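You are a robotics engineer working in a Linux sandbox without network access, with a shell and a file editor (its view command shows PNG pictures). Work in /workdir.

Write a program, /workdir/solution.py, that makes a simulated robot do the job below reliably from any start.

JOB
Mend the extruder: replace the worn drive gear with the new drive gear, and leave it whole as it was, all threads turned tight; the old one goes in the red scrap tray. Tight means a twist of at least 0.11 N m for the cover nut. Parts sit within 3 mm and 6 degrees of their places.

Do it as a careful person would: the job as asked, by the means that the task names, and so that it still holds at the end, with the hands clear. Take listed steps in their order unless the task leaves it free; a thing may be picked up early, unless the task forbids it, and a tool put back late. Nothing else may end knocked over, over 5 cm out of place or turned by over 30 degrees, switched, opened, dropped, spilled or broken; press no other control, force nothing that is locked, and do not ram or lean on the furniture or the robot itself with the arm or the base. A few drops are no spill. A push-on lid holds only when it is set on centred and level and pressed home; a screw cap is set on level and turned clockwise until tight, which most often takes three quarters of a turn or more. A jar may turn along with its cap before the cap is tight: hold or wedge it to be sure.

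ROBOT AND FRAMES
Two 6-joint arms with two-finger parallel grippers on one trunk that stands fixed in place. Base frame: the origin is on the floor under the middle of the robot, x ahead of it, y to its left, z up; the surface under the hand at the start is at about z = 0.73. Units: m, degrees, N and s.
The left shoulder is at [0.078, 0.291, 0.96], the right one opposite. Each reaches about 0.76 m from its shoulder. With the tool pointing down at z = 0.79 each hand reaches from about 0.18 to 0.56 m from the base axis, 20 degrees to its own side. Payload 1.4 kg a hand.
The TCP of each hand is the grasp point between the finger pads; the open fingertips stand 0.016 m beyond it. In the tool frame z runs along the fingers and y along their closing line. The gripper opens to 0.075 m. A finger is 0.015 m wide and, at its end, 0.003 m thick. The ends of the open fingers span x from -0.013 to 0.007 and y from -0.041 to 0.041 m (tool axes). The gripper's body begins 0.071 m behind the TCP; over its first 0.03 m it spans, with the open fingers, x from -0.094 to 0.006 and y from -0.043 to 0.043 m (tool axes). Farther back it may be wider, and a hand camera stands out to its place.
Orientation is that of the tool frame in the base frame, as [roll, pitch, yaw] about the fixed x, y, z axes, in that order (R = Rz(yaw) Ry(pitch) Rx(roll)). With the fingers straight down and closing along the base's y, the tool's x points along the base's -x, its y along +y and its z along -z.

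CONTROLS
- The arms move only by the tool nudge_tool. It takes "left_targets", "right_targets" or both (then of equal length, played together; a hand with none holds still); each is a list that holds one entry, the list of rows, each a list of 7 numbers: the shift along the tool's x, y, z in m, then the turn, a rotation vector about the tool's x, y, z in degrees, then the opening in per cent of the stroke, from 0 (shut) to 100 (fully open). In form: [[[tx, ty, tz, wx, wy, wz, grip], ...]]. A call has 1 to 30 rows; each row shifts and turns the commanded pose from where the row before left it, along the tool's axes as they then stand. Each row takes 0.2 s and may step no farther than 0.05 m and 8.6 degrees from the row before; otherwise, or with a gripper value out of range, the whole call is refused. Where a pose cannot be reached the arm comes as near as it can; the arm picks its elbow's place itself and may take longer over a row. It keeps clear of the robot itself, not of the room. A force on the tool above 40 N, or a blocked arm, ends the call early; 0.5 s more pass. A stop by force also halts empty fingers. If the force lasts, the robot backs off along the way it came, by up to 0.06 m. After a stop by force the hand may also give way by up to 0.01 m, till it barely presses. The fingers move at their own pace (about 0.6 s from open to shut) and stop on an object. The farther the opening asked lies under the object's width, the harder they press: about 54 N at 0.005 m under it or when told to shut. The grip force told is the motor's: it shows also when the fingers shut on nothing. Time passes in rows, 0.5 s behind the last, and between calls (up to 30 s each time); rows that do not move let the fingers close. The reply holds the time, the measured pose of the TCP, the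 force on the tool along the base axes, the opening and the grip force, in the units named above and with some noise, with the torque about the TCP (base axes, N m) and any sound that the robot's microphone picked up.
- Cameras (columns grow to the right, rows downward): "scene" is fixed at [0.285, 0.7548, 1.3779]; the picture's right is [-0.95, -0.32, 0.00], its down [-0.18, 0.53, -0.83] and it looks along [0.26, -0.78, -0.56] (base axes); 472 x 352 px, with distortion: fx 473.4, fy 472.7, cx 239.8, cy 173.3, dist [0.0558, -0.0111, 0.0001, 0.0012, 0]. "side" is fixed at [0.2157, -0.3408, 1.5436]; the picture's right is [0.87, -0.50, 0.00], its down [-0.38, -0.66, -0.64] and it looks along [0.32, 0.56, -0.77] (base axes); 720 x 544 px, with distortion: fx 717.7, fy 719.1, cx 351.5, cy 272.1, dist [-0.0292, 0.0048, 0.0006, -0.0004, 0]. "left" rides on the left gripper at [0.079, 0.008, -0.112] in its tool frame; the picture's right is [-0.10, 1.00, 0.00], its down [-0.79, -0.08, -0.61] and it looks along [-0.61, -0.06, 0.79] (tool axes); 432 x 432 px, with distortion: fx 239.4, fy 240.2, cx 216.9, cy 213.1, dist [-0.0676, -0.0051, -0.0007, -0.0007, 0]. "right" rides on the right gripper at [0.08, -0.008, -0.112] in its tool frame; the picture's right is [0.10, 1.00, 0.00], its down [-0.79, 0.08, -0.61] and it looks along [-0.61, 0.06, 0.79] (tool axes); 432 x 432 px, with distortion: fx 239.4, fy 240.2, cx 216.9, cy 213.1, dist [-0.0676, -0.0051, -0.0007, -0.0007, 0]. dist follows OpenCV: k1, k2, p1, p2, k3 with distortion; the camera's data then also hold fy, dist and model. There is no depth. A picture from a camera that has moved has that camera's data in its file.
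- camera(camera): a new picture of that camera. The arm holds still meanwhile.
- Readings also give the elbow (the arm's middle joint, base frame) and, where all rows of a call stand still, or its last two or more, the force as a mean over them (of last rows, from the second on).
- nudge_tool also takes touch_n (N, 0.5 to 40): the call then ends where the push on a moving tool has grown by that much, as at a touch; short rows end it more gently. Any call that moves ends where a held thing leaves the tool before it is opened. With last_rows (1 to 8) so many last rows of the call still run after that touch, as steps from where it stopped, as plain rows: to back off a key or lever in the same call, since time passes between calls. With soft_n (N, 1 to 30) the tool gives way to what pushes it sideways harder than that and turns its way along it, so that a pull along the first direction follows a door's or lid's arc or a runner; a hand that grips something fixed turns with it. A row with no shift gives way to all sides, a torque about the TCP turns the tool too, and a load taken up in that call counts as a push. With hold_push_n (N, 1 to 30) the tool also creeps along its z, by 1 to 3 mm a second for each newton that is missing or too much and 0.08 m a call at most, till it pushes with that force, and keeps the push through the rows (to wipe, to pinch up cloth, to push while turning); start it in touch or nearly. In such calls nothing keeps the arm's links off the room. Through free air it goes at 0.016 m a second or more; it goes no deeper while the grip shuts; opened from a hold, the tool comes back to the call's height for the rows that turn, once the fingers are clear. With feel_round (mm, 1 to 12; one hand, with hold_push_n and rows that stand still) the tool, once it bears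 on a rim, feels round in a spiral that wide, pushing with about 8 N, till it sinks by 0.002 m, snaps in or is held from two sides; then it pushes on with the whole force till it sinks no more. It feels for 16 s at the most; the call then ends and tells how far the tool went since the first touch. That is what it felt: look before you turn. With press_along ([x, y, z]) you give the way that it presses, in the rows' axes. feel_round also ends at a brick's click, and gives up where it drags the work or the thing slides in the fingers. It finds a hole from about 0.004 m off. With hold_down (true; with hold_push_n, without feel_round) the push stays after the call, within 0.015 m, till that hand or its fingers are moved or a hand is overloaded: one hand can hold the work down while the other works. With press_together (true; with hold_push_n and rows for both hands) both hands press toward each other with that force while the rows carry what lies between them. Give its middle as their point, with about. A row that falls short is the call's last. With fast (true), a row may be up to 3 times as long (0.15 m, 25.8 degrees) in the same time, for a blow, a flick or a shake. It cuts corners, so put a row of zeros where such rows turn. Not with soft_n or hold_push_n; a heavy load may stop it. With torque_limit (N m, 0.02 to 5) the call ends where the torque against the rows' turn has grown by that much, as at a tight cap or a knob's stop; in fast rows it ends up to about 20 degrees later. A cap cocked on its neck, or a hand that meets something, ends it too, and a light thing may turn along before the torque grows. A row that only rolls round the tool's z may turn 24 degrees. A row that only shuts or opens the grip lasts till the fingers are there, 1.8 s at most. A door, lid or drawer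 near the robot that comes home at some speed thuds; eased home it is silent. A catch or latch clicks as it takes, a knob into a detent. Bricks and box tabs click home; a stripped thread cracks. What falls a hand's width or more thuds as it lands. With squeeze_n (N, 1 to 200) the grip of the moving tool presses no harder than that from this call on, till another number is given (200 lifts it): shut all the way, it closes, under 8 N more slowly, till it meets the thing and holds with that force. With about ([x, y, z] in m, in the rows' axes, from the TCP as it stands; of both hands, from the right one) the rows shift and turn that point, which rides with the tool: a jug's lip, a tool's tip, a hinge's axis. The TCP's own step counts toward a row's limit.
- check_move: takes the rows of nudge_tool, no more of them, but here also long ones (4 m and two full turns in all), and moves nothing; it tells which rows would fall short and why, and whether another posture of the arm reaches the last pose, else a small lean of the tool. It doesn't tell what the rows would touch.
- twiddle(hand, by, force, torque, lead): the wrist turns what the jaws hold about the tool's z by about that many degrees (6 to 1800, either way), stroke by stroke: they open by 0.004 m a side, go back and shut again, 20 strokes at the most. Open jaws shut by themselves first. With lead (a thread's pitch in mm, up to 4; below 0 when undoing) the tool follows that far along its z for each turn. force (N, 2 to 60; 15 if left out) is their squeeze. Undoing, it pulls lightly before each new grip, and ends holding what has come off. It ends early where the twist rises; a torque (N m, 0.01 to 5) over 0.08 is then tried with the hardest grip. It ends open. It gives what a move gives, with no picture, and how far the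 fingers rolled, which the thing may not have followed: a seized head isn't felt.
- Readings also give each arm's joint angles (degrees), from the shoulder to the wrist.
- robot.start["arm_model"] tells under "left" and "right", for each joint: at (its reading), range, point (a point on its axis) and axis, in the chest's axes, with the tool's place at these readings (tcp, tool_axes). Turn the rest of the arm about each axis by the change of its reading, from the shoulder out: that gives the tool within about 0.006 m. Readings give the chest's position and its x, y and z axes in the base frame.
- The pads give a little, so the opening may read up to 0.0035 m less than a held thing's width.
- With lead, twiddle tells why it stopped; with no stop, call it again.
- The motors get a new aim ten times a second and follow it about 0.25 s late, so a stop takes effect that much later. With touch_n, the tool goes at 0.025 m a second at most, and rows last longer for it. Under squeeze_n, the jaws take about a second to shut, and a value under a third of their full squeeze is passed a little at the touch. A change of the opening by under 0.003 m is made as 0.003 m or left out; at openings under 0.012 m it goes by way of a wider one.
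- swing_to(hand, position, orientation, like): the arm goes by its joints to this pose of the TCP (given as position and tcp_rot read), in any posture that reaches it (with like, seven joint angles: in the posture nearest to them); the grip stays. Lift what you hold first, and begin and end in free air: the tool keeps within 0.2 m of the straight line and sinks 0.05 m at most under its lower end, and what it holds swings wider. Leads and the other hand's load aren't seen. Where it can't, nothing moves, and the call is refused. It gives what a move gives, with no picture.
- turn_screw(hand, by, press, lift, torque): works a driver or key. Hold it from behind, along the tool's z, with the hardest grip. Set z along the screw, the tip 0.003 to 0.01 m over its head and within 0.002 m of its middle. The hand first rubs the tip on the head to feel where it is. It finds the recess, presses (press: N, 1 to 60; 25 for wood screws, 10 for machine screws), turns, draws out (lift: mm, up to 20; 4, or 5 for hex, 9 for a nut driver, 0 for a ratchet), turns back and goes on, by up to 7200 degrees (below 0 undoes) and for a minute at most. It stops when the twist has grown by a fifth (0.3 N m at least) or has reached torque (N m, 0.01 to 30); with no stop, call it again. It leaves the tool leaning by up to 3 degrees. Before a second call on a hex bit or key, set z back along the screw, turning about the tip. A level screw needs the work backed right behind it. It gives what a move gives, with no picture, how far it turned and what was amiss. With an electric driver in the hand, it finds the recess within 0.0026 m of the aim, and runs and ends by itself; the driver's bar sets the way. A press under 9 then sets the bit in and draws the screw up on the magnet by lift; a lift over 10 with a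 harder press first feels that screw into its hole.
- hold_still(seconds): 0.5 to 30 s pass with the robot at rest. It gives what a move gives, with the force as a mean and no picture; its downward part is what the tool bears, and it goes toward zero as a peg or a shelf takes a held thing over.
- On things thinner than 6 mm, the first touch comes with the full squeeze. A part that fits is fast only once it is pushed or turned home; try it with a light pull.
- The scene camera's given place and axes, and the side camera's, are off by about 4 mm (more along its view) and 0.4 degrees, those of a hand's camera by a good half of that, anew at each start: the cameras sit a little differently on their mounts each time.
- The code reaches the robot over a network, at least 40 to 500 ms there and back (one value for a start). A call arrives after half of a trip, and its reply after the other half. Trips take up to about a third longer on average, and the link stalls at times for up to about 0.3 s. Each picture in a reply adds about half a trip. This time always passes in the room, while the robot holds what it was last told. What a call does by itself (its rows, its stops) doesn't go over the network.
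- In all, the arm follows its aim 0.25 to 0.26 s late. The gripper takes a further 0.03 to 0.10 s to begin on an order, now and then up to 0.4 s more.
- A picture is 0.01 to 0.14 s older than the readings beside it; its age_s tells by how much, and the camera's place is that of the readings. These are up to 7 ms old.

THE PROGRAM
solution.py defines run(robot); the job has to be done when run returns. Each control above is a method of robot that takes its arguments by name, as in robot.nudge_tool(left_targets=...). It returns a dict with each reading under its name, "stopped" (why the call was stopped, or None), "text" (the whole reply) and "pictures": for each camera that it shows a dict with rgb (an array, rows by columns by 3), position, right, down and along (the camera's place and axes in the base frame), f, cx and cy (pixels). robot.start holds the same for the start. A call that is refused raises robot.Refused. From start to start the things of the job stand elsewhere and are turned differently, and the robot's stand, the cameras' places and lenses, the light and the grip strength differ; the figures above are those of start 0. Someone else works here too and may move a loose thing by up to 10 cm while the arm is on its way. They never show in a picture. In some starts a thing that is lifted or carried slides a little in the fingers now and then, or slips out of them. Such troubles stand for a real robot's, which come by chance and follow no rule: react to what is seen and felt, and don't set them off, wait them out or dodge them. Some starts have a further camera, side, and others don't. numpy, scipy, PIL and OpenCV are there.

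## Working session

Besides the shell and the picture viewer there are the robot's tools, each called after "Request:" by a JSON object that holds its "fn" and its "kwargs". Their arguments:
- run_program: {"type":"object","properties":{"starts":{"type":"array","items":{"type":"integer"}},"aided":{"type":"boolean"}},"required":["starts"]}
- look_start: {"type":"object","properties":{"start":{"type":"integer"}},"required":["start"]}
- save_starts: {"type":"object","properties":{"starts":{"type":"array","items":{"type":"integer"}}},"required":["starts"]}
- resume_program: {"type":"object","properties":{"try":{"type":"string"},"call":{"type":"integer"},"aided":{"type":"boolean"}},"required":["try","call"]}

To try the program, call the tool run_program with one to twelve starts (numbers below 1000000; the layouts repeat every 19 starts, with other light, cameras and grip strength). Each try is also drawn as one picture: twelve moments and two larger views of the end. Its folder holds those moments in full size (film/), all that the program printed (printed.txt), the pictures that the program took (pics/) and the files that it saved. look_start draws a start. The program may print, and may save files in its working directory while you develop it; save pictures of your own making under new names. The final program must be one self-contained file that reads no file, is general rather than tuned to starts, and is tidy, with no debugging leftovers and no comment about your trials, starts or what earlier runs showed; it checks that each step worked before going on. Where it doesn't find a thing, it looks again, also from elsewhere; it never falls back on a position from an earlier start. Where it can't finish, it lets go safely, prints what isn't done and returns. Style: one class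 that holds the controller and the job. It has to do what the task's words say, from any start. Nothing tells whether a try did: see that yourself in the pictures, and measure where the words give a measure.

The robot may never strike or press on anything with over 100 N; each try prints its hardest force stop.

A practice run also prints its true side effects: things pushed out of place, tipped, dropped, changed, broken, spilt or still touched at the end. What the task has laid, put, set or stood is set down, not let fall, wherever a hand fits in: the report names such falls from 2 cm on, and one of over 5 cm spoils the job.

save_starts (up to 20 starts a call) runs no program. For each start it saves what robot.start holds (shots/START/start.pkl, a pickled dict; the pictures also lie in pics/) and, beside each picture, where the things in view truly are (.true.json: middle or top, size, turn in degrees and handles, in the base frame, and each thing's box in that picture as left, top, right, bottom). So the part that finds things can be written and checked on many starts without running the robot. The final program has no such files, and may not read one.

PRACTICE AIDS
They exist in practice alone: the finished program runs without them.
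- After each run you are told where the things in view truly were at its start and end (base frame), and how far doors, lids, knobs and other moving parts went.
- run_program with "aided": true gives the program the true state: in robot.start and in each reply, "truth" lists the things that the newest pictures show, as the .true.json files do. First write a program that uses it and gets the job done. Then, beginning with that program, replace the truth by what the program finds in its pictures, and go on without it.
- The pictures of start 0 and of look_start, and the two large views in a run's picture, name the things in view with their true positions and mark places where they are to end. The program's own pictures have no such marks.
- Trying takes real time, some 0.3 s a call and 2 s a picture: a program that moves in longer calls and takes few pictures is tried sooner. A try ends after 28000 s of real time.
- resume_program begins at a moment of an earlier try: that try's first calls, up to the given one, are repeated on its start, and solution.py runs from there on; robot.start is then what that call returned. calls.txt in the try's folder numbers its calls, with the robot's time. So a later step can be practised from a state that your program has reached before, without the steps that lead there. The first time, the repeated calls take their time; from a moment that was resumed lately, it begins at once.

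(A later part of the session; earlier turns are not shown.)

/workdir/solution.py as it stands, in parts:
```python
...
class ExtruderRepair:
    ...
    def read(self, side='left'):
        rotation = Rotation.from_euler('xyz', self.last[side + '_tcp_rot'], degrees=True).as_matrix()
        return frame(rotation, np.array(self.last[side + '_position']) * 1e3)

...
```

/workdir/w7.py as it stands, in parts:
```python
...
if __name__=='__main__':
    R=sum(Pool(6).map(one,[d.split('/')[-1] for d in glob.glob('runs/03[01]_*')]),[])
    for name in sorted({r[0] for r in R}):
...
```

```bash
cd /workdir; sed -n 860,1407p mender.py | head -c 29500
```

```text
        part.place, part.grounded = 'seat' if on_pin else 'loose', False
        if part is self.wheel:
            part.rise = np.clip(off[2, 3], 0, part.entry)
        elif part in self.nuts and not on_pin:
            part.rise = THREAD_LENGTH
        return True

    def find(self, part):
        """Looks for a lost part where it was last, and then all round."""
        last = None if part.pose is None else self.under(carry(part.pose, part.shapes[0][1]))
        if last is not None and self.inspect(part, last):
            return
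        if part is self.worn and self.sees_scrap(self.find_tray()):
            part.place = 'tray'
            return
        tried = []
        for picture in self.overviews(*((self.extruder[:3, 3] - (80, 0, 0), 220) if last is None else (last, 130))):
            points = (self.spot_steel if 'steel' in part.colour else self.spot_coloured)(picture, part)
            for point in [p for p in points if sum(np.linalg.norm(p - old) < 12 for old in tried) < 2][:3]:
                tried.append(point)
                if self.inspect(part, point):
                    return
        raise RuntimeError(f'the {part.name} is not to be found')

    # ------------------------------------------------------------------ planning

    def clearance(self, pose, width, but=None):
        """How near the hand and its line of sight come to the things on the table, 15 mm at most."""
        faces = [corners[[k, k + 2, k + 4, k + 6]] for corners in self.finger_corners(width) for k in (0, 1)]
        fingers = np.vstack([np.linspace(np.linspace(a, b, 5), np.linspace(c, d, 5), 7).reshape(-1, 3) for a, b, c, d in faces])
        cube = np.array([(x, y, z) for x in np.linspace(-1, 1, 5) for y in np.linspace(-1, 1, 5) for z in (-1, 0, 0.76)])
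        housings = carry(pose, np.vstack([middle + cube * half for _, middle, half in (PALM, CAMERA)]))
        points = np.vstack([carry(pose, fingers), carry(pose, np.linspace(self.mount[:3, 3], np.zeros(3), 12)), housings])
        least = min(15, housings[:, 2].min() - self.floor_at(pose[:3, 3]))
        for place, shapes in self.standing(but):
            local = carry(inv(place), points)
            least = min(least, *((np.abs(local - middle) - half).max(1).min() for _, middle, half in shapes))
        return least

    def plan_grasp(self, point, width, but=None, yaws=None, leans=(20, 26, 32, 38), room=1):
        """The tool's pose at a grasp point: in reach, clear of the rest, and leaning as little as may be. Or None."""
        natural = self.heading(point[:2] - self.arm.points[0, :2])
        yaws = natural + np.arange(-90, 91, 15) if yaws is None else yaws
        options = []
        for lean in leans:
            for yaw in yaws:
                pose = shift(*point) @ hand(yaw, lean)
                clear = self.clearance(pose, width, but)
                if clear > room:
                    options.append((abs(lean - leans[0]) + abs((yaw - natural + 180) % 360 - 180) / 15 - 1.5 * clear, pose))
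        options.sort(key=lambda option: option[0])
        return next((pose for spare in (30, 16) for _, pose in options
                     if self.reaches(pose, spare) and self.reaches(up(60) @ pose, 10)), None)

    def stroke_range(self, nut):
        """The span of the hand's yaw at a nut: wide, but with the elbow well bent, where the arm is most exact."""
        point = up(nut.hold + 20) @ frame(place=(self.extruder @ nut.seat)[:3, 3])
        low = high = 5 * round(self.heading(point[:2, 3] - self.arm.points[0, :2]) / 5)
        while high - low < 165:
            spare = 26 if high - low < 80 else 37
            wider = low - 5 * self.reaches(point @ hand(low - 5), spare), high + 5 * self.reaches(point @ hand(high + 5), spare)
            if wider == (low, high):
                break
            low, high = wider
        if high - low < 50:
            raise RuntimeError(f'the {nut.name} is out of reach')
        return int(low), int(high)

    def seat_yaw(self, part):
        """The hand's yaw for work at a part's seat, in the extruder's frame."""
        if part in self.nuts:
            return np.mean(self.stroke_range(part)) - yaw_of(self.extruder)
        for yaw in part.yaws:
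            if all(self.reaches(self.extruder @ part.seat @ up(part.hold + z) @ hand(yaw), 14) for z in (0, 50)):
                return yaw
        raise RuntimeError(f'the seat of the {part.name} is out of reach')

    def choose_spot(self, picture, part, leans=(20,)):
        """Picks a clear, even spot to set a part down on. The steel nuts show best on a coloured ground."""
        image = cv2.medianBlur(picture['rgb'], 7).astype(np.float32)
        disc = np.array([(x, y, 0) for x in np.arange(-1, 1.01, 0.125) for y in np.arange(-1, 1.01, 0.125) if x * x + y * y <= 1])
        radius = {other.name: np.hypot(*other.shapes[0][2][:2]) + (6 if other is self.cover else 14) for other in self.parts}
        taken = [(self.extruder[:3, 3], 62), (self.tray.pose[:3, 3], 64)]
        for other in self.parts:
            if other is not part and (other.pose is not None or other.spot is not None):
                taken.append((other.spot if other.pose is None else other.pose[:3, 3], radius[other.name]))
        radius, options = radius[part.name], []
        for x in range(-220, 41, 15):
            for y in range(-120, 261, 15):
                point = self.under(self.extruder[:3, 3] + (x, y, 0))
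                room = min(np.hypot(*(point - other)[:2]) - size - radius for other, size in taken)
                edges = np.array([(1, 0, 0), (-1, 0, 0), (0, 1, 0), (0, -1, 0)]) * (radius + 10)
                if room < 0 or any(self.floor_at(point + edge) != point[2] for edge in edges):
                    continue
                pixels = self.project(picture, carry(inv(picture['eye']), point + disc * radius)).astype(np.float32)
                seen = self.shows(picture, point + disc * radius)
                if seen.mean() > 0.9:
                    colours = cv2.remap(image, pixels[None, :, 0], pixels[None, :, 1], cv2.INTER_LINEAR)[0][seen]
                    usual = np.median(colours, 0)
                    uneven = np.abs(colours - usual).max() / usual.max()
                    grey = max(0, 0.3 - np.ptp(usual) / usual.max()) * (part in self.nuts)
                    options.append((np.hypot(x, y) + 600 * max(0, uneven - 0.25) + 500 * grey - min(room, 15), point))
        for _, point in sorted(options, key=lambda option: option[0]):
            if self.plan_grasp(point + (0, 0, part.hold), part.width + 16, part, leans=leans, room=8) is not None:
                part.spot = point
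                return
        raise RuntimeError(f'no free place for the {part.name}')

    def view_of_table(self):
        return next(self.overviews(self.extruder[:3, 3] + (-110, 70, 0), 130))

    # ------------------------------------------------------------------ handling loose parts

    def close_on(self, part, pose):
        """Shuts the fingers on a part that stands at pose."""
        opening = self.opening
        self.send([part.width - 7])
        if not self.grips(part):
            self.send([opening])
            part.mirages += [] if part.place == 'seat' else [pose[:2, 3]]
            self.lose(part, pose)
        part.held = inv(self.tool()) @ pose
        part.held[1, 3] = 0

    def let_go(self, place, opening=14):
        """Opens the fingers where they are, and rises clear."""
        part, self.holding, pose = self.holding, None, self.tool()
        part.place, part.pose, part.grounded = place, level(pose @ part.held), True
        self.send([self.order(pose), part.width + opening] + [self.order(up(z) @ pose) for z in (4, 9, 15, 22, 30)])

    def set_down(self, pose):
        """Lowers the held part from over the tool's pose till the ground bears it, and the tool follows no more."""
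        self.glide(up(-1) @ pose, 3)
        for depth in (5, 9, 13, 17, 21):
            before = self.tool()[2, 3]
            self.glide(up(-depth) @ pose, 4)
            if before - self.tool()[2, 3] < 2 and self.tool()[2, 3] - pose[2, 3] + depth > 2.5:
                return
        raise LookupError(f'no ground under the {self.holding.name}')

    def park(self, part):
        """Sets the held part down on its spot."""
        if part.spot is None or self.plan_grasp(part.spot + (0, 0, part.hold), part.width + 16, leans=(20,)) is None:
            self.choose_spot(self.view_of_table(), part)
        grasp = self.plan_grasp(part.spot + (0, 0, part.hold), part.width + 16, leans=(20,))
        for travelled in (False, True):
            pose = shift(*part.spot) @ spin(yaw_of(grasp) - yaw_of(inv(part.held))) @ inv(part.held)
            if not travelled:
                self.travel(up(12) @ pose)
                self.snap()
        self.set_down(pose)
        self.let_go('loose')

    def pick_up(self, part, point, yaws, leans):
        """Grasps a loose part at a point, following it in the pictures. The first yaw keeps it the right way round."""
        choices = [yaws] if yaws is None or part in (self.gear, self.worn) else [yaws[:1], yaws]
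        plans = (self.plan_grasp(point, part.width + extra, part, choice, leans, room)
                 for extra, room in ((18, 1), (8, -6)) for choice in choices)
        grasp = next((plan for plan in plans if plan is not None), None)
        if grasp is None:
            raise RuntimeError(f'the {part.name} is out of reach')
        if part is self.cover:
            grasp = part.pose @ inv(level(part.pose)) @ grasp
        opening = part.width + (18 if self.clearance(grasp, part.width + 18, part) > 1 else 8)
        approach, lift = inv(part.pose) @ grasp, 0.1 if part.grounded else 3
        self.travel(up(28) @ grasp, opening)
        for attempt in range(5):
            seen = self.measure_loose(self.snap(), part, [part.pose], 8 if attempt else 24, lift)
            if not (seen or attempt or part.doubted):
                part.doubted = True  # once it is found anew, the fingers decide
                self.lose(part, part.pose)
            error = gap(self.tool(), part.pose @ approach)
            if np.hypot(*error[:2]) < 1.8 and abs(error[2]) < 1.5:
                break
            self.settle(part.pose @ approach)
        part.doubted = False
        self.close_on(part, part.pose)
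        if self.measure_loose(self.snap(), part, [part.pose], 6, lift):
            part.held = inv(self.tool()) @ part.pose
        part.place, part.trust, self.holding = 'hand', 1, part

    def tip_over(self, part):
        """Gives a round part a quarter turn: picks it up leaning far back, and sets it down leaning forward."""
        forward, (_, middle, half) = (-35, -30, -25), part.shapes[0]

        def lowest(pose):
            return carry(pose, middle)[2] - half[0] * np.hypot(*pose[:2, 2]) - half[2] * abs(pose[2, 2])

        self.choose_spot(self.view_of_table(), part, forward)
        point = np.r_[carry(part.pose, middle)[:2], lowest(part.pose) + 18]
        yaws = None if tilt_of(part.pose) > 135 else self.heading(part.pose[:2, 2]) + np.array([180, 0])
        self.pick_up(part, point, yaws, (40, 35, 30))
        pose = self.plan_grasp(part.spot + (0, 0, part.hold), part.width + 16, leans=forward)
        pose = up(part.spot[2] - lowest(pose @ part.held)) @ pose
        self.travel(up(12) @ pose)
        self.set_down(pose)
        self.let_go('lost')
        self.find(part)

    def fetch(self, part):
        """Picks a loose part up, the right way up."""
        for _ in range(5):
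            if tilt_of(part.pose) < 35:
                yaws = yaw_of(part.pose) + self.seat_yaw(part) + np.array([0, 180]) if part is self.cover else None
                return self.pick_up(part, part.pose[:3, 3] + (0, 0, part.hold), yaws, (20, 26, 32, 38))
            self.tip_over(part)
        raise RuntimeError(f'the {part.name} does not stay upright')

    # ------------------------------------------------------------------ handling at the extruder

    def on_pin(self, part):
        return self.extruder @ part.seat @ up(part.rise)

    def at_seat(self, part, rise, yaw):
        """The tool's pose that holds the part so high over its seat; a round part is turned to give the hand that yaw."""
        tool = inv(part.held)
        extra = yaw - yaw_of(tool)
        return self.extruder @ part.seat @ up(rise) @ spin(180 * round(extra / 180) if part is self.cover else extra) @ tool

    def reach_seat(self, part):
        """Brings the open fingers round a part that sits on the extruder."""
        grasp = self.on_pin(part) @ up(part.hold) @ hand(self.seat_yaw(part))
        self.travel(up(24) @ grasp, part.width + 13)
        self.look()
        self.align(lambda: grasp, 1.5)

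    def take_hold(self, part):
        """Shuts the fingers on a part that sits on the extruder, and learns how it lies in them."""
        self.close_on(part, self.on_pin(part))
        rest, picture = self.rest, self.sight(0.3)[0]
        known = inv(self.tool()) @ self.on_pin(part)
        self.rest, part.held, part.trust = rest, known, 0
        part.place, self.holding = 'hand', part
        self.follow_load(picture, part)
        if not part.sized:
            ray = carry(inv(self.mount) @ known, part.shapes[0][1])
            seen = carry(inv(self.mount) @ part.held, part.shapes[0][1])
            self.rescale(part, 0.7 * (np.linalg.norm(ray) - np.linalg.norm(seen)))
            part.sized = True

    def rise_of(self, part):
        """Looks where the held part is, from its seat. The extruder may give way to it, so that corrects no aim."""
        rest = self.rest
        self.sight(1)
        place, self.rest = (inv(self.extruder @ part.seat) @ self.tool() @ part.held)[:3, 3], rest
        return place

    def pull(self, part, height):
        """Draws the held part up lightly. Where it holds fast, and the extruder comes along, it goes back: False."""
        start, before = self.tool(), self.rise_of(part)[2]
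        self.glide(up(height) @ start)
        if self.rise_of(part)[2] - before > 0.4 * height:
            return True
        self.glide(start)
        return False

    def stroke(self, nut, start, end, squeeze=5.5, **options):
        """Goes back to one yaw with open fingers and turns a nut to the other. Ends with the fingers shut on it."""
        axis = frame(place=self.on_pin(nut)[:3, 3]) @ up(nut.hold - 1)

        def arc(a, b):
            return [self.order(axis @ hand(yaw)) for yaw in np.linspace(a, b, int(np.ceil(abs(b - a) / 22)) + 1)[1:]]

        self.holding, nut.place = None, 'seat'
        back = [nut.width + 10] + arc(yaw_of(self.tool()), start) + [self.order(axis @ hand(start))] * 2
        if options:  # a limit counts from the load at the start of its call
            self.send(back)
            back = []
        done = self.send(back + [nut.width - squeeze] + arc(start, end), **options)
        if not self.grips(nut):
            self.lose(nut, self.on_pin(nut))
        turned = end - start - np.sign(end - start) * LOST_MOTION if done else yaw_of(self.tool()) - start
        nut.rise = np.clip(nut.rise + turned / THREAD_TURN * THREAD_LENGTH, 0, THREAD_LENGTH)
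        return done

    def unscrew(self, nut):
        """Turns a nut till it lifts off. A free nut that is let go may catch again, so one stroke spans the thread's end."""
        low, high = self.stroke_range(nut)
        last = min(high - low, 110)
        for _ in range(2 * THREAD_TURN // (high - low)):
            before_last = (1 - nut.rise / THREAD_LENGTH) * THREAD_TURN - last / 2
            if before_last < 12:
                break
            self.stroke(nut, low, min(high, low + before_last + LOST_MOTION), 5.5 if nut.rise else 12)
        start = (low + high - last) / 2
        for attempt in range(THREAD_TURN // last):
            if self.stroke(nut, start, start + last, 12, **({'torque_limit': 0.2} if attempt else {})):
                self.take_hold(nut)
                if self.pull(nut, 9):
                    return
            elif attempt:  # it has caught again, and only comes free after a turn inward
                self.stroke(nut, start + 50, start)
        raise RuntimeError(f'the {nut.name} does not come off')

    def lift_off(self, part):
        """Takes a part off its pin and holds it clear of the extruder."""
        self.reach_seat(part)
        self.take_hold(part)
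        if part in self.nuts:
            return self.unscrew(part)
        if part is self.wheel and not any(self.pull(part, height) for height in (16, 20, 24)):
            raise RuntimeError('the feed wheel does not come off')
        self.glide(self.at_seat(part, part.entry + 7, self.seat_yaw(part)), 2.5)

    def offer(self, part, yaw, attempt):
        """Lowers the held part on its pin; from the second attempt on it also feels round for it."""
        depth = THREAD_LENGTH if part in self.nuts else part.entry - 6

        def hover():
            return self.at_seat(part, part.entry + 6, yaw)

        if attempt == 0 or np.linalg.norm(gap(hover(), self.tool()) * [1, 1, 1, 0, 0, 50]) > 15:
            self.travel(up(16) @ hover())
            self.look()
        self.align(hover, 1.2)
        if attempt:
            touch = self.at_seat(part, part.entry - 2, yaw)
            self.glide(touch, 2)
            angles = np.arange(30) * 0.8 + attempt
            radii = np.sin(np.linspace(0, np.pi, 30)) * min(2 + 0.75 * attempt, 5.5)
            self.send([self.order(shift(r * np.cos(a), r * np.sin(a), 0) @ touch, 0.6, 0.7 * (-1) ** k)
                       for k, (a, r) in enumerate(zip(angles, radii))])
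        self.glide(self.at_seat(part, depth, yaw), 1.5, 1.0)

    def learn_from_miss(self, part, place):
        """The held part has stood on top of its pin: that tells its height, and so its distance from the camera."""
        ray = carry(self.tool() @ part.held, part.shapes[0][1]) - (self.tool() @ self.mount)[:3, 3]
        self.rescale(part, 0.6 * np.clip(part.entry - place[2], -2, 2) * np.linalg.norm(ray) / ray[2])

    def slide_home(self, part, yaw):
        """Takes a gear or the cover down its pin. False where it doesn't get to its seat."""
        self.glide(self.at_seat(part, 0, yaw), 2, 1.5)
        if self.rise_of(part)[2] > 3:
            self.glide(self.at_seat(part, part.entry + 6, yaw), 3)
            return False
        return True

    def press_home(self, part):
        """Pushes the wheel straight down its shaft. False where it isn't fast afterwards."""
        for pushes in (np.r_[np.linspace(2, 28, 14), 28, 28], np.linspace(28, 0, 6)):
            pose = self.tool()
            self.send([self.order(pose, push) for push in pushes])
        self.glide(self.tool())
        return self.rise_of(part)[2] < 2.5 and not self.pull(part, 5)

    def catch_thread(self, nut):
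        """Turns the held nut a little way on. False where a light pull then takes it off."""
        low, start = self.stroke_range(nut)[0], self.tool()
        axis, angle = frame(place=(start @ nut.held)[:3, 3]), min(yaw_of(start) - low, 70)
        self.send([self.order(axis @ spin(-yaw) @ inv(axis) @ start, 1.5, 0.3 * (-1) ** k) for k, yaw in enumerate(np.linspace(0, angle, 11))])
        if self.pull(nut, 7):
            return False
        nut.rise = THREAD_LENGTH * (1 - angle / THREAD_TURN)
        return True

    def tighten(self, nut, low):
        """Turns on in small steps with the hardest grip. True once the twist reads tight twice running."""
        axis = frame(place=(self.extruder @ nut.seat)[:3, 3])
        self.send([0])
        pose, readings = self.tool(), []
        for yaw in np.arange(6, yaw_of(pose) - low, 6):
            self.send([self.order(axis @ spin(-yaw) @ inv(axis) @ pose)] * 3)
            readings.append(self.last['left_moment'][2])
            if len(readings) > 1 and min(readings[-2:]) > TIGHT - 0.04 and readings[-1] > TIGHT:
                return True
        return False

    def screw_down(self, nut):
        """Turns a nut that has caught its thread till it is tight. One that binds early sits askew, and comes off again."""
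        self.reach_seat(nut)
        low, high = self.stroke_range(nut)
        for _ in range(int(1.6 * THREAD_TURN / (high - low)) + 3):
            if nut.rise > 0.3 * THREAD_LENGTH:
                self.stroke(nut, high, low)
                if self.last['left_moment'][2] > 0.22:
                    self.unscrew(nut)
                    raise LookupError(f'the {nut.name} sat askew')
            elif not self.stroke(nut, high, low, 12, torque_limit=0.18) and self.tighten(nut, low):
                nut.held, self.holding = inv(self.tool()) @ self.on_pin(nut), nut
                return self.let_go('seat', 10)
        nut.rise = THREAD_LENGTH
        self.send([nut.width + 10])
        self.lose(nut, self.on_pin(nut))

    # ------------------------------------------------------------------ the job

    def calibrate(self, guess):
        """Learns the extruder's pose and the arm's offsets from several views. False where the guess was wrong."""
        self.extruder, views = guess, []
        natural = self.heading(guess[:2, 3] - self.arm.points[0, :2])

        def misses(x):
            extruder = frame(place=x[6:9]) @ guess @ spin(np.degrees(x[9]))
            errors = [gap(self.fk(joints + x[:6]) @ shift(*x[10:]), extruder @ tool) / np.repeat([0.7, 0.014], 3) for joints, tool in views]
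            return np.r_[np.ravel(errors), x / np.r_[[0.04] * 6, 20, 20, 4, 0.1, 3, 3, 3]]

        for back, height, yaw, lean in ((30, 110, 0, 10), (0, 65, 0, 20), (15, 60, 75, 20), (15, 60, -75, 20), (60, 60, -20, 26)):
            self.travel(frame(place=self.extruder[:3, 3]) @ spin(natural) @ shift(-back, 0, height) @ hand(yaw, lean), 75)
            picture = self.snap()
            if not views:
                self.extruder = guess = (self.spot_extruder(picture) or [guess])[0]
            pose, quality = self.measure_extruder(picture, 24, (15, 15, 15, 3, 3, 5))
            if quality > 0.5:
                views.append((picture['joints'], inv(pose) @ inv(self.mount)))
                x = least_squares(misses, np.zeros(13), x_scale=[0.01] * 6 + [1, 1, 1, 0.01, 1, 1, 1]).x
                self.offsets, self.fingers = x[:6], shift(*x[10:])
                self.extruder = frame(place=x[6:9]) @ guess @ spin(np.degrees(x[9]))
            elif not views and not back:
                return False
        return len(views) > 2

    def survey(self, _):
        """Finds the extruder and the tray, and picks spots for the parts."""
        self.park_right_arm()
        first = [self.snap_fixed(name, self.robot.start['pictures'][name]) for name in self.fixed_cameras]
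        pictures = chain(first, self.overviews(self.read()[:3, 3] + (180, 0, 0), 200))
        if not any(self.calibrate(guess) for picture in pictures for guess in self.spot_extruder(picture)[:1]):
            raise RuntimeError('the extruder is not to be found')
        self.find_tray(first)
        view = self.view_of_table()
        self.gear.pose = next((shift(*point) for picture in (view, *first) for point in self.spot_coloured(picture, self.gear)
                               if not self.over_extruder(point, 15)), None)
        for part in (self.cover, *self.nuts, self.wheel):
            self.choose_spot(view, part)

    def take(self, part):
        """Gets a part into the fingers, wherever it is."""
        if part.place == 'seat':
            self.lift_off(part)
        elif part.place != 'hand':
            self.fetch(part)

    def take_off(self, part):
        if part.place != 'loose' or self.over_extruder(part.pose[:3, 3], 10):
            self.take(part)
            self.park(part)

    def learn_filament_path(self):
        """Sees on which side of the shaft the filament runs, now that the cover is off."""
        self.travel(self.extruder @ up(50) @ hand(self.seat_yaw(self.worn) / 2), 75, False)
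        picture, fits = self.snap(), []
        for half_turn in (np.eye(4), spin(180)):
            self.path_shapes = [(kind, carry(half_turn, middle), half) for kind, middle, half in FILAMENT_PATH]
            fits.append((self.measure_extruder(picture, 14, (3, 3, 3, 1, 1, 2))[1], self.path_shapes))
        self.path_shapes = max(fits, key=lambda fit: fit[0])[1]

    def plan_drop(self, part):
        """The tool's pose for setting the held part down in the tray, on the tray's near side."""
        slack = np.maximum(self.tray.half - 33, 0)
        near = np.clip(carry(inv(self.tray.pose), self.arm.points[0])[:2], -slack, slack)
        point = carry(self.tray.pose, (*near, 4 + part.hold))
        pose = self.plan_grasp(point, part.width + 8, leans=(20, 25, 30, 35, 40, 45), room=0)
        if pose is None:
            raise RuntimeError('the tray is out of reach')
        return up(point[2] - part.hold - (pose @ part.held)[2, 3]) @ pose

    def scrap(self, part):
        if not self.path_shapes:
            self.learn_filament_path()
        if part.place == 'tray' or part.place == 'loose' and self.over_tray(part.pose[:3, 3]):
            part.place = 'tray'
            return
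        self.take(part)
        for _ in range(3):
            self.find_tray()
            pose = self.plan_drop(part)
            self.travel(up(30) @ pose)
            tray = self.spot_tray(self.snap())
            if tray and np.linalg.norm(gap(tray.pose, self.tray.pose)[:3]) < 20:
                break
        self.settle(up(10) @ pose)
        self.set_down(pose)
        self.let_go('tray', 8)
        if not self.sees_scrap(self.find_tray()):
            self.lose(part, part.pose)

    def drive_home(self, part, yaw):
        """Makes the held part fast, once it is lowered on its pin. False where it is not on."""
        place = self.rise_of(part)
        if part in self.nuts:
            if self.catch_thread(part):
                return True
        elif place[2] < part.entry - 2.5:
            return self.press_home(part) if part is self.wheel else self.slide_home(part, yaw)
        self.learn_from_miss(part, place)
        return False

    def set_on(self, part):
        """Sets a part on its pin. After many misses it is set down, to be grasped afresh."""
        yaw, on_pin = self.seat_yaw(part) + 25 * (part in self.nuts), part.place == 'seat'
        if on_pin:
            self.reach_seat(part)
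            self.take_hold(part)
        elif part.place != 'hand':
            self.fetch(part)
        for attempt in range(7):
            if attempt or not on_pin:
                self.offer(part, yaw, attempt)
            if self.drive_home(part, yaw):
                return self.let_go('seat', 10)
        self.park(part)
        self.lose(part, part.pose)

    def put_on(self, part):
        if part.place != 'seat' or part is self.wheel or part.rise == THREAD_LENGTH:
            self.set_on(part)
        if part in self.nuts:
            self.screw_down(part)
        part.rise = 0

    def do(self, step, part):
        """Does a step, and takes it up again from where things lie when its part gets away."""
        for _ in range(10):
            try:
                if part and part.place == 'lost':
                    self.find(part)
                return getattr(self, step)(part)
            except LookupError as trouble:
                print(f'Trying again: {trouble}.')
        raise RuntimeError('too many attempts')

    def withdraw(self):
        """Sets down or lets go what is held, and takes the hand clear."""
        if self.holding and self.over_extruder(self.tool()[:3, 3]) and self.rise_of(self.holding)[2] < self.holding.entry - 2:
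            self.let_go('seat', 10)
        elif self.holding:
            self.park(self.holding)
        self.send([self.opening + 10])
        self.travel(frame(self.tool()[:3, :3], (*self.tool()[:2, 3], TABLE_IN_BASE + 200)), None, False)

    def run(self):
        troubles = RuntimeError, LookupError, self.robot.Refused
        try:
            while self.steps:
                self.do(*self.steps[0])
                self.steps.pop(0)
            print('The extruder is mended.')
        except troubles as trouble:
            left = (step.replace('_', ' ') + (f' the {part.name}' if part else '') for step, part in self.steps)
            print(f'Stopped: {trouble}. Not done:', ', '.join(left))
        try:
            self.withdraw()
        except troubles as trouble:
            print(f'The hand is not clear: {trouble}.')


def run(robot):
    ExtruderRepair(robot).run()
```

```bash
cd /workdir; sed -n 860,1407p mender.py | tail -c +29400; echo ------; cat harness.py; cat build.py; cat sm.py
```

```text
------
"development harness: tracing, logging, checkpoints"
import pickle,os,sys,time,traceback
import numpy as np
import mender
from mender import *
np.set_printoptions(precision=1,suppress=True,linewidth=220)
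class Tap:
    def __init__(s,robot): s.r=robot;s.n=0;s.start=robot.start;s.Refused=robot.Refused;s.f=open('log.pkl','wb');s.truth={};s.pending=None
    def flush(s):
        if s.pending:
            n,k,kw,r=s.pending
            r=dict(r);r['pictures']={c:{a:b for a,b in p.items() if a not in ('edges',*COLOURS)} for c,p in r.get('pictures',{}).items()}
            pickle.dump((n,k,kw,r),s.f);s.f.flush();s.pending=None
    def __getattr__(s,k):
        f=getattr(s.r,k)
        def g(**kw):
            s.flush();r=f(**kw);s.n+=1;s.pending=(s.n,k,kw,r)
            if k=='camera': s.truth=r.get('truth') or []
            odd=[l for l in r['text'].split('\n') if l and not l.startswith(('left_','right_','chest','clock','left joints','right joints','truth'))]
            if k!='camera' and (odd or r['stopped']): print('      !',s.n,r['stopped'],' | '.join(odd)[:300])
            return r
        return g
def short(j,x):
    if isinstance(x,SimpleNamespace): return getattr(x,'name','tray')
    if isinstance(x,dict): return 'pic'
    if isinstance(x,np.ndarray) and x.shape==(4,4):
        T=x if j.extruder is None or x[2,3]<400 else inv(j.extruder)@x
        return '<%.1f %.1f %.1f y%.0f t%.0f>'%(*T[:3,3],yaw_of(T),min(tilt_of(T),180-tilt_of(T)))
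    if isinstance(x,(tuple,list)): return '('+','.join(short(j,y) for y in x[:6])+')'
    if isinstance(x,(float,np.floating)): return '%.2f'%x
    if callable(x): return 'fn'
    return str(x)
DEPTH=[0]
def state(j):
    r=j.last;s=short(j,j.tool())+' w%.1f g%.0f'%(r['left_width']*1e3,r['left_gripper_force'])+' F'+str(np.array(r['left_ft_force']))+' Mz%.2f'%r['left_moment'][2]
    if j.holding:
        p=j.holding;s+=' part'+short(j,j.tool()@p.held)+' held'+str(p.held[:3,3])+' q%.2f'%p.quality
    return s
NAMES={'feed wheel':'feed wheel','cover':'extruder cover','worn gear':'worn drive gear','new gear':'new drive gear'}
def true_of(j,part):
    T=j.robot.truth;body=[t for t in T if t['name']=='extruder body']
    c=[t for t in T if t['name']==NAMES.get(part.name,'cover nut') and 'centre' in t]
    if not c: return ''
    me=(j.tool()@part.held if part.place=='hand' else part.pose if part.pose is not None else np.eye(4))[:3,3]
    t=min(c,key=lambda t:np.linalg.norm(np.array(t['centre'])*1e3-me))
    return ' TRUE %s y%.0f t%.0f'%(np.array(t['centre'])*1e3,t['yaw'],t['tilt'])+(' body %s t%.0f'%(np.array(body[0]['centre'])*1e3,body[0]['tilt']) if body else '')
def trace(cls,name,enter=False,extra=None):
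    f=getattr(cls,name)
    def g(j,*a,**k):
        head=lambda:'%4d %4.0f '%(j.robot.n,j.last['clock'])+' '*DEPTH[0]+name+'('+','.join(short(j,x) for x in a if not isinstance(x,list))+')'
        if enter: print(head())
        DEPTH[0]+=1
        try: r=f(j,*a,**k)
        finally: DEPTH[0]-=1
        if not enter or r is not None and not callable(r): print(head(),'->',short(j,r) if r is not None else '',extra(j,a,r) if extra else '')
        return r
    setattr(cls,name,g)
def mark(j,name):
    st={k:v for k,v in j.__dict__.items() if k!='robot'};st['_n']=j.robot.n;pickle.dump(st,open(f'ck_{j.robot.n}.pkl','wb'));print('MARK',name,'call',j.robot.n)
def checkpoint(cls,name):
    f=getattr(cls,name)
    def g(j,part,*a):
        mark(j,name+' '+short(j,part));return f(j,part,*a)
    setattr(cls,name,g)
def note(j,a,r):
    p=a[0];p.setdefault('fits',[]).append(('extruder',r,j.path_shapes,[(q.name,q.place) for q in j.parts]));return ''
def note_load(j,a,r):
    a[0].setdefault('fits',[]).append(('load',inv(j.mount)@a[1].held,a[1].shapes,a[1].quality));return 'held'+str(a[1].held[:3,3])+' raw'+str((j.mount@[f for f in a[0]['fits'] if f[0]=='raw'][-1][1])[:3,3])+' q%.2f'%a[1].quality
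def note_loose(j,a,r):
    if a[1].pose is None: return 'q%.2f'%a[1].quality
    a[0].setdefault('fits',[]).append(('loose',inv(a[0]['eye'])@a[1].pose,a[1].shapes,a[1].quality));return str(carry(a[1].pose,a[1].shapes[0][1]))+short(j,a[1].pose)+' q%.2f'%a[1].quality+true_of(j,a[1])
def note_fit(f):
    def g(j,picture,*a,**k):
        r=f(j,picture,*a,**k);picture.setdefault('fits',[]).append(('raw',r[0],a[1].shapes,r[1]));return r
    return g
def instrument(X):
    X.fit_part=note_fit(X.fit_part)
    S=lambda j,a,r:state(j)
    for n in('survey','set_on','take_off','scrap','put_on','calibrate','park','fetch','pick_up','tip_over','unscrew','lift_off','offer','drive_home','catch_thread','screw_down','tighten','pull','set_down','let_go','reach_seat','find','inspect','press_home','slide_home','withdraw','find_extruder'):
        if hasattr(X,n): trace(X,n,True)
    for n in('travel','settle','glide','stroke','close_on'): trace(X,n,extra=S)
    trace(X,'sight',extra=lambda j,a,r:state(j)+' rest'+str(j.rest*[1,1,1,57.3,57.3,57.3])+(true_of(j,j.holding) if j.holding else ''))
    trace(X,'measure_extruder',extra=note);trace(X,'follow_load',extra=note_load);trace(X,'measure_loose',extra=note_loose)
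    trace(X,'spot_tray',extra=lambda j,a,r:(str(r.pose[:3,3])+str(r.half*2)) if r else '')
    trace(X,'rescale',extra=lambda j,a,r:'size %.2f'%a[0].shapes[0][2][0])
    for n in('spot_extruder','spot_coloured','spot_steel','sees_scrap'): trace(X,n)
    trace(X,'choose_spot',extra=lambda j,a,r:str(a[1].spot)+' E'+str(j.extruder[:3,3])+' off'+str(np.degrees(j.offsets))+str(j.fingers[:3,3]))
    f=X.do
    def do(j,step,part):
        mark(j,step+' '+short(j,part));return f(j,step,part)
    X.do=do
def upgrade(j):
    for p in j.parts:
        if not hasattr(p,'mirages'): p.mirages=[];p.doubted=False
    if len(j.cover.shapes)==1: j.cover.shapes=j.cover.shapes+COVER[1:]
def go(robot,resume=None,main=None):
    out=sys.stdout;sys.stdout=open('trace.txt','w',buffering=1)
    X=ExtruderRepair;instrument(X);t=Tap(robot)
    if resume is None: j=X(t);print('mount',gap(j.mount,j.given_mount)*[1,1,1,57.3,57.3,57.3])
    else:
        j=X.__new__(X);st=pickle.load(open('/workdir/runs/'+resume,'rb'));j.__dict__.update(st);j.robot=t;t.n=st['_n'];upgrade(j)
    try: (main or X.run)(j)
    except Exception: traceback.print_exc(file=sys.stdout)
    t.flush();print('cpu',time.process_time(),'clock',j.last['clock']);sys.stdout=out
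    print(''.join(l for l in open('trace.txt') if l.startswith(('Trying','Stopped','The ','Traceback','cpu'))))
"build.py [resume checkpoint] [main file]: solution.py = mender + harness"
import sys
m=open('/workdir/mender.py').read();h=open('/workdir/harness.py').read()
m=m[:m.index('\ndef run(robot):')]
h=h.replace('import mender\n','').replace('from mender import *\n','')
ck=repr(sys.argv[1]) if len(sys.argv)>1 and sys.argv[1]!='-' else 'None'
main=open(sys.argv[2]).read() if len(sys.argv)>2 else 'main=None\n'
open('/workdir/solution.py','w').write(m+'\n'+h+'\n'+main+f'\ndef run(robot):\n    go(robot,{ck},main)\n')
"summary of runs: per step time, counts"
import sys,re,glob,collections
for d in sorted(glob.glob('/workdir/runs/'+sys.argv[1]+'_start*'),key=lambda s:int(s.split('start')[-1])):
    import os
    f=d+'/trace.txt' if os.path.exists(d+'/trace.txt') else d+'/printed.txt'
    L=open(f).read().split('\n');out=[];cur=None
    for l in L:
        if l.startswith('MARK'):
            w=l.split();cur=dict(name=w[1][:1]+':'+(''.join(x[0] for x in w[2:-2]) if w[2]!='None' else ''),call=w[-1],c=collections.Counter(),t=None,ev=[]);out.append(cur);continue
        if cur is None: continue
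        m=re.match(r'\s*(\d+)\s+(\d+)\s+(\w+)\((.*)',l)
        if m:
            if cur['t'] is None: cur['t']=int(m[2])
            cur['e']=int(m[2])
            if '->' not in l or m[3] in('stroke','close_on'): cur['c'][m[3]]+=1
        elif l.startswith(('Trying','Stopped','The hand','Traceback')): cur['ev'].append(l[:70])
        elif l.strip().startswith('!') and not any(k in l for k in('torque grew','heard: snap')): cur['ev'].append(l.strip()[:60])
    s=d.split('/')[-1]+' '
    for c in out:
        k=c['c'];x=''.join(f' {a}{k[n]}' for n,a,lim in(('offer','of',1),('pull','pl',1),('stroke','st',0),('inspect','in',0),('tip_over','tip',0),('tighten','ti',1),('calibrate','cal',1),('find_extruder','FE',0)) if k[n]>lim)
        s+=f"[{c['name']}@{c['call']} {c.get('e',0)-(c['t'] or 0)}s{x}{' '+' | '.join(c['ev']) if c['ev'] else ''}] "
    print(s)
```

```bash
cd /workdir; free -m; sed -i "s/R=sum(Pool(6).map(one,\[d.split('\/')\[-1\] for d in glob.glob('runs\/03\[01\]_\*')\]),\[\])/R=sum(Pool(2,maxtasksperchild=1).map(one,[d.split('\/')[-1] for d in glob.glob('runs\/03[01]_*')],1),[])/" w7.py; grep Pool w7.py; time OMP_NUM_THREADS=1 OPENBLAS_NUM_THREADS=1 timeout 560 python3 w7.py
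```

```text
               total        used        free      shared  buff/cache   available
Mem:            3984         294        3770          13          86        3690
Swap:              0           0           0
from multiprocessing import Pool
    R=sum(Pool(2,maxtasksperchild=1).map(one,[d.split('/')[-1] for d in glob.glob('runs/03[01]_*')],1),[])
cover True 55 median 0.99 t0.28 ['13:213 0.67>0.68 d6', '15:161 0.95>0.97 d0', '111:154 0.98>0.98 d0', '02:167 0.97>0.98 d0', '016:193 0.98>0.98 d0', '117:160 0.98>0.98 d0', '016:195 0.97>0.98 d0']
cover False 2 median 0.27 t0.22 ['13:202 0.31>0.27 d8', '13:200 0.27>0.27 d5']
cover nut True 146 median 0.69 t0.14 ['113:295 0.30>0.00 d25', '110:217 0.54>0.57 d2', '110:171 0.57>0.57 d0', '110:175 0.57>0.57 d0', '114:185 0.49>0.59 d2', '114:209 0.49>0.59 d2', '114:215 0.44>0.59 d1']
cover nut False 4 median 0.17 t0.13 ['111:169 0.24>0.24 d10', '111:167 0.11>0.21 d10', '110:164 0.04>0.13 d8', '110:166 0.18>0.11 d9']
feed whee True 69 median 0.85 t0.15 ['118:279 0.62>0.60 d1', '111:268 0.66>0.67 d0', '17:289 0.70>0.68 d0', '110:260 0.70>0.70 d0', '18:356 0.73>0.71 d0', '02:271 0.71>0.71 d0', '112:292 0.70>0.71 d0']
new gear True 95 median 0.93 t0.10 ['06:186 0.00>0.31 d1', '112:152 0.36>0.36 d3', '04:150 0.73>0.71 d0', '06:179 0.73>0.71 d1', '06:171 0.77>0.75 d0', '06:175 0.78>0.76 d0', '112:146 0.78>0.76 d1']
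['031_start18:217 0.28>0.62 d10', '031_start13:293 0.43>0.70 d5', '031_start13:295 0.30>0.00 d25', '031_start3:209 0.77>0.99 d4', '031_start3:211 0.72>1.00 d5', '031_start3:213 0.67>0.68 d6', '030_start0:197 0.62>0.67 d4']
real	0m31.495s
user	0m52.980s
sys	0m4.440s
```

```bash
cd /workdir; python3 build.py; python3 -c "import ast;ast.parse(open('solution.py').read())"; du -sh runs; df -h /workdir | tail -1
```

```text
2.3G	runs
/dev/vda        252G  3.7G   78G   5% /
```

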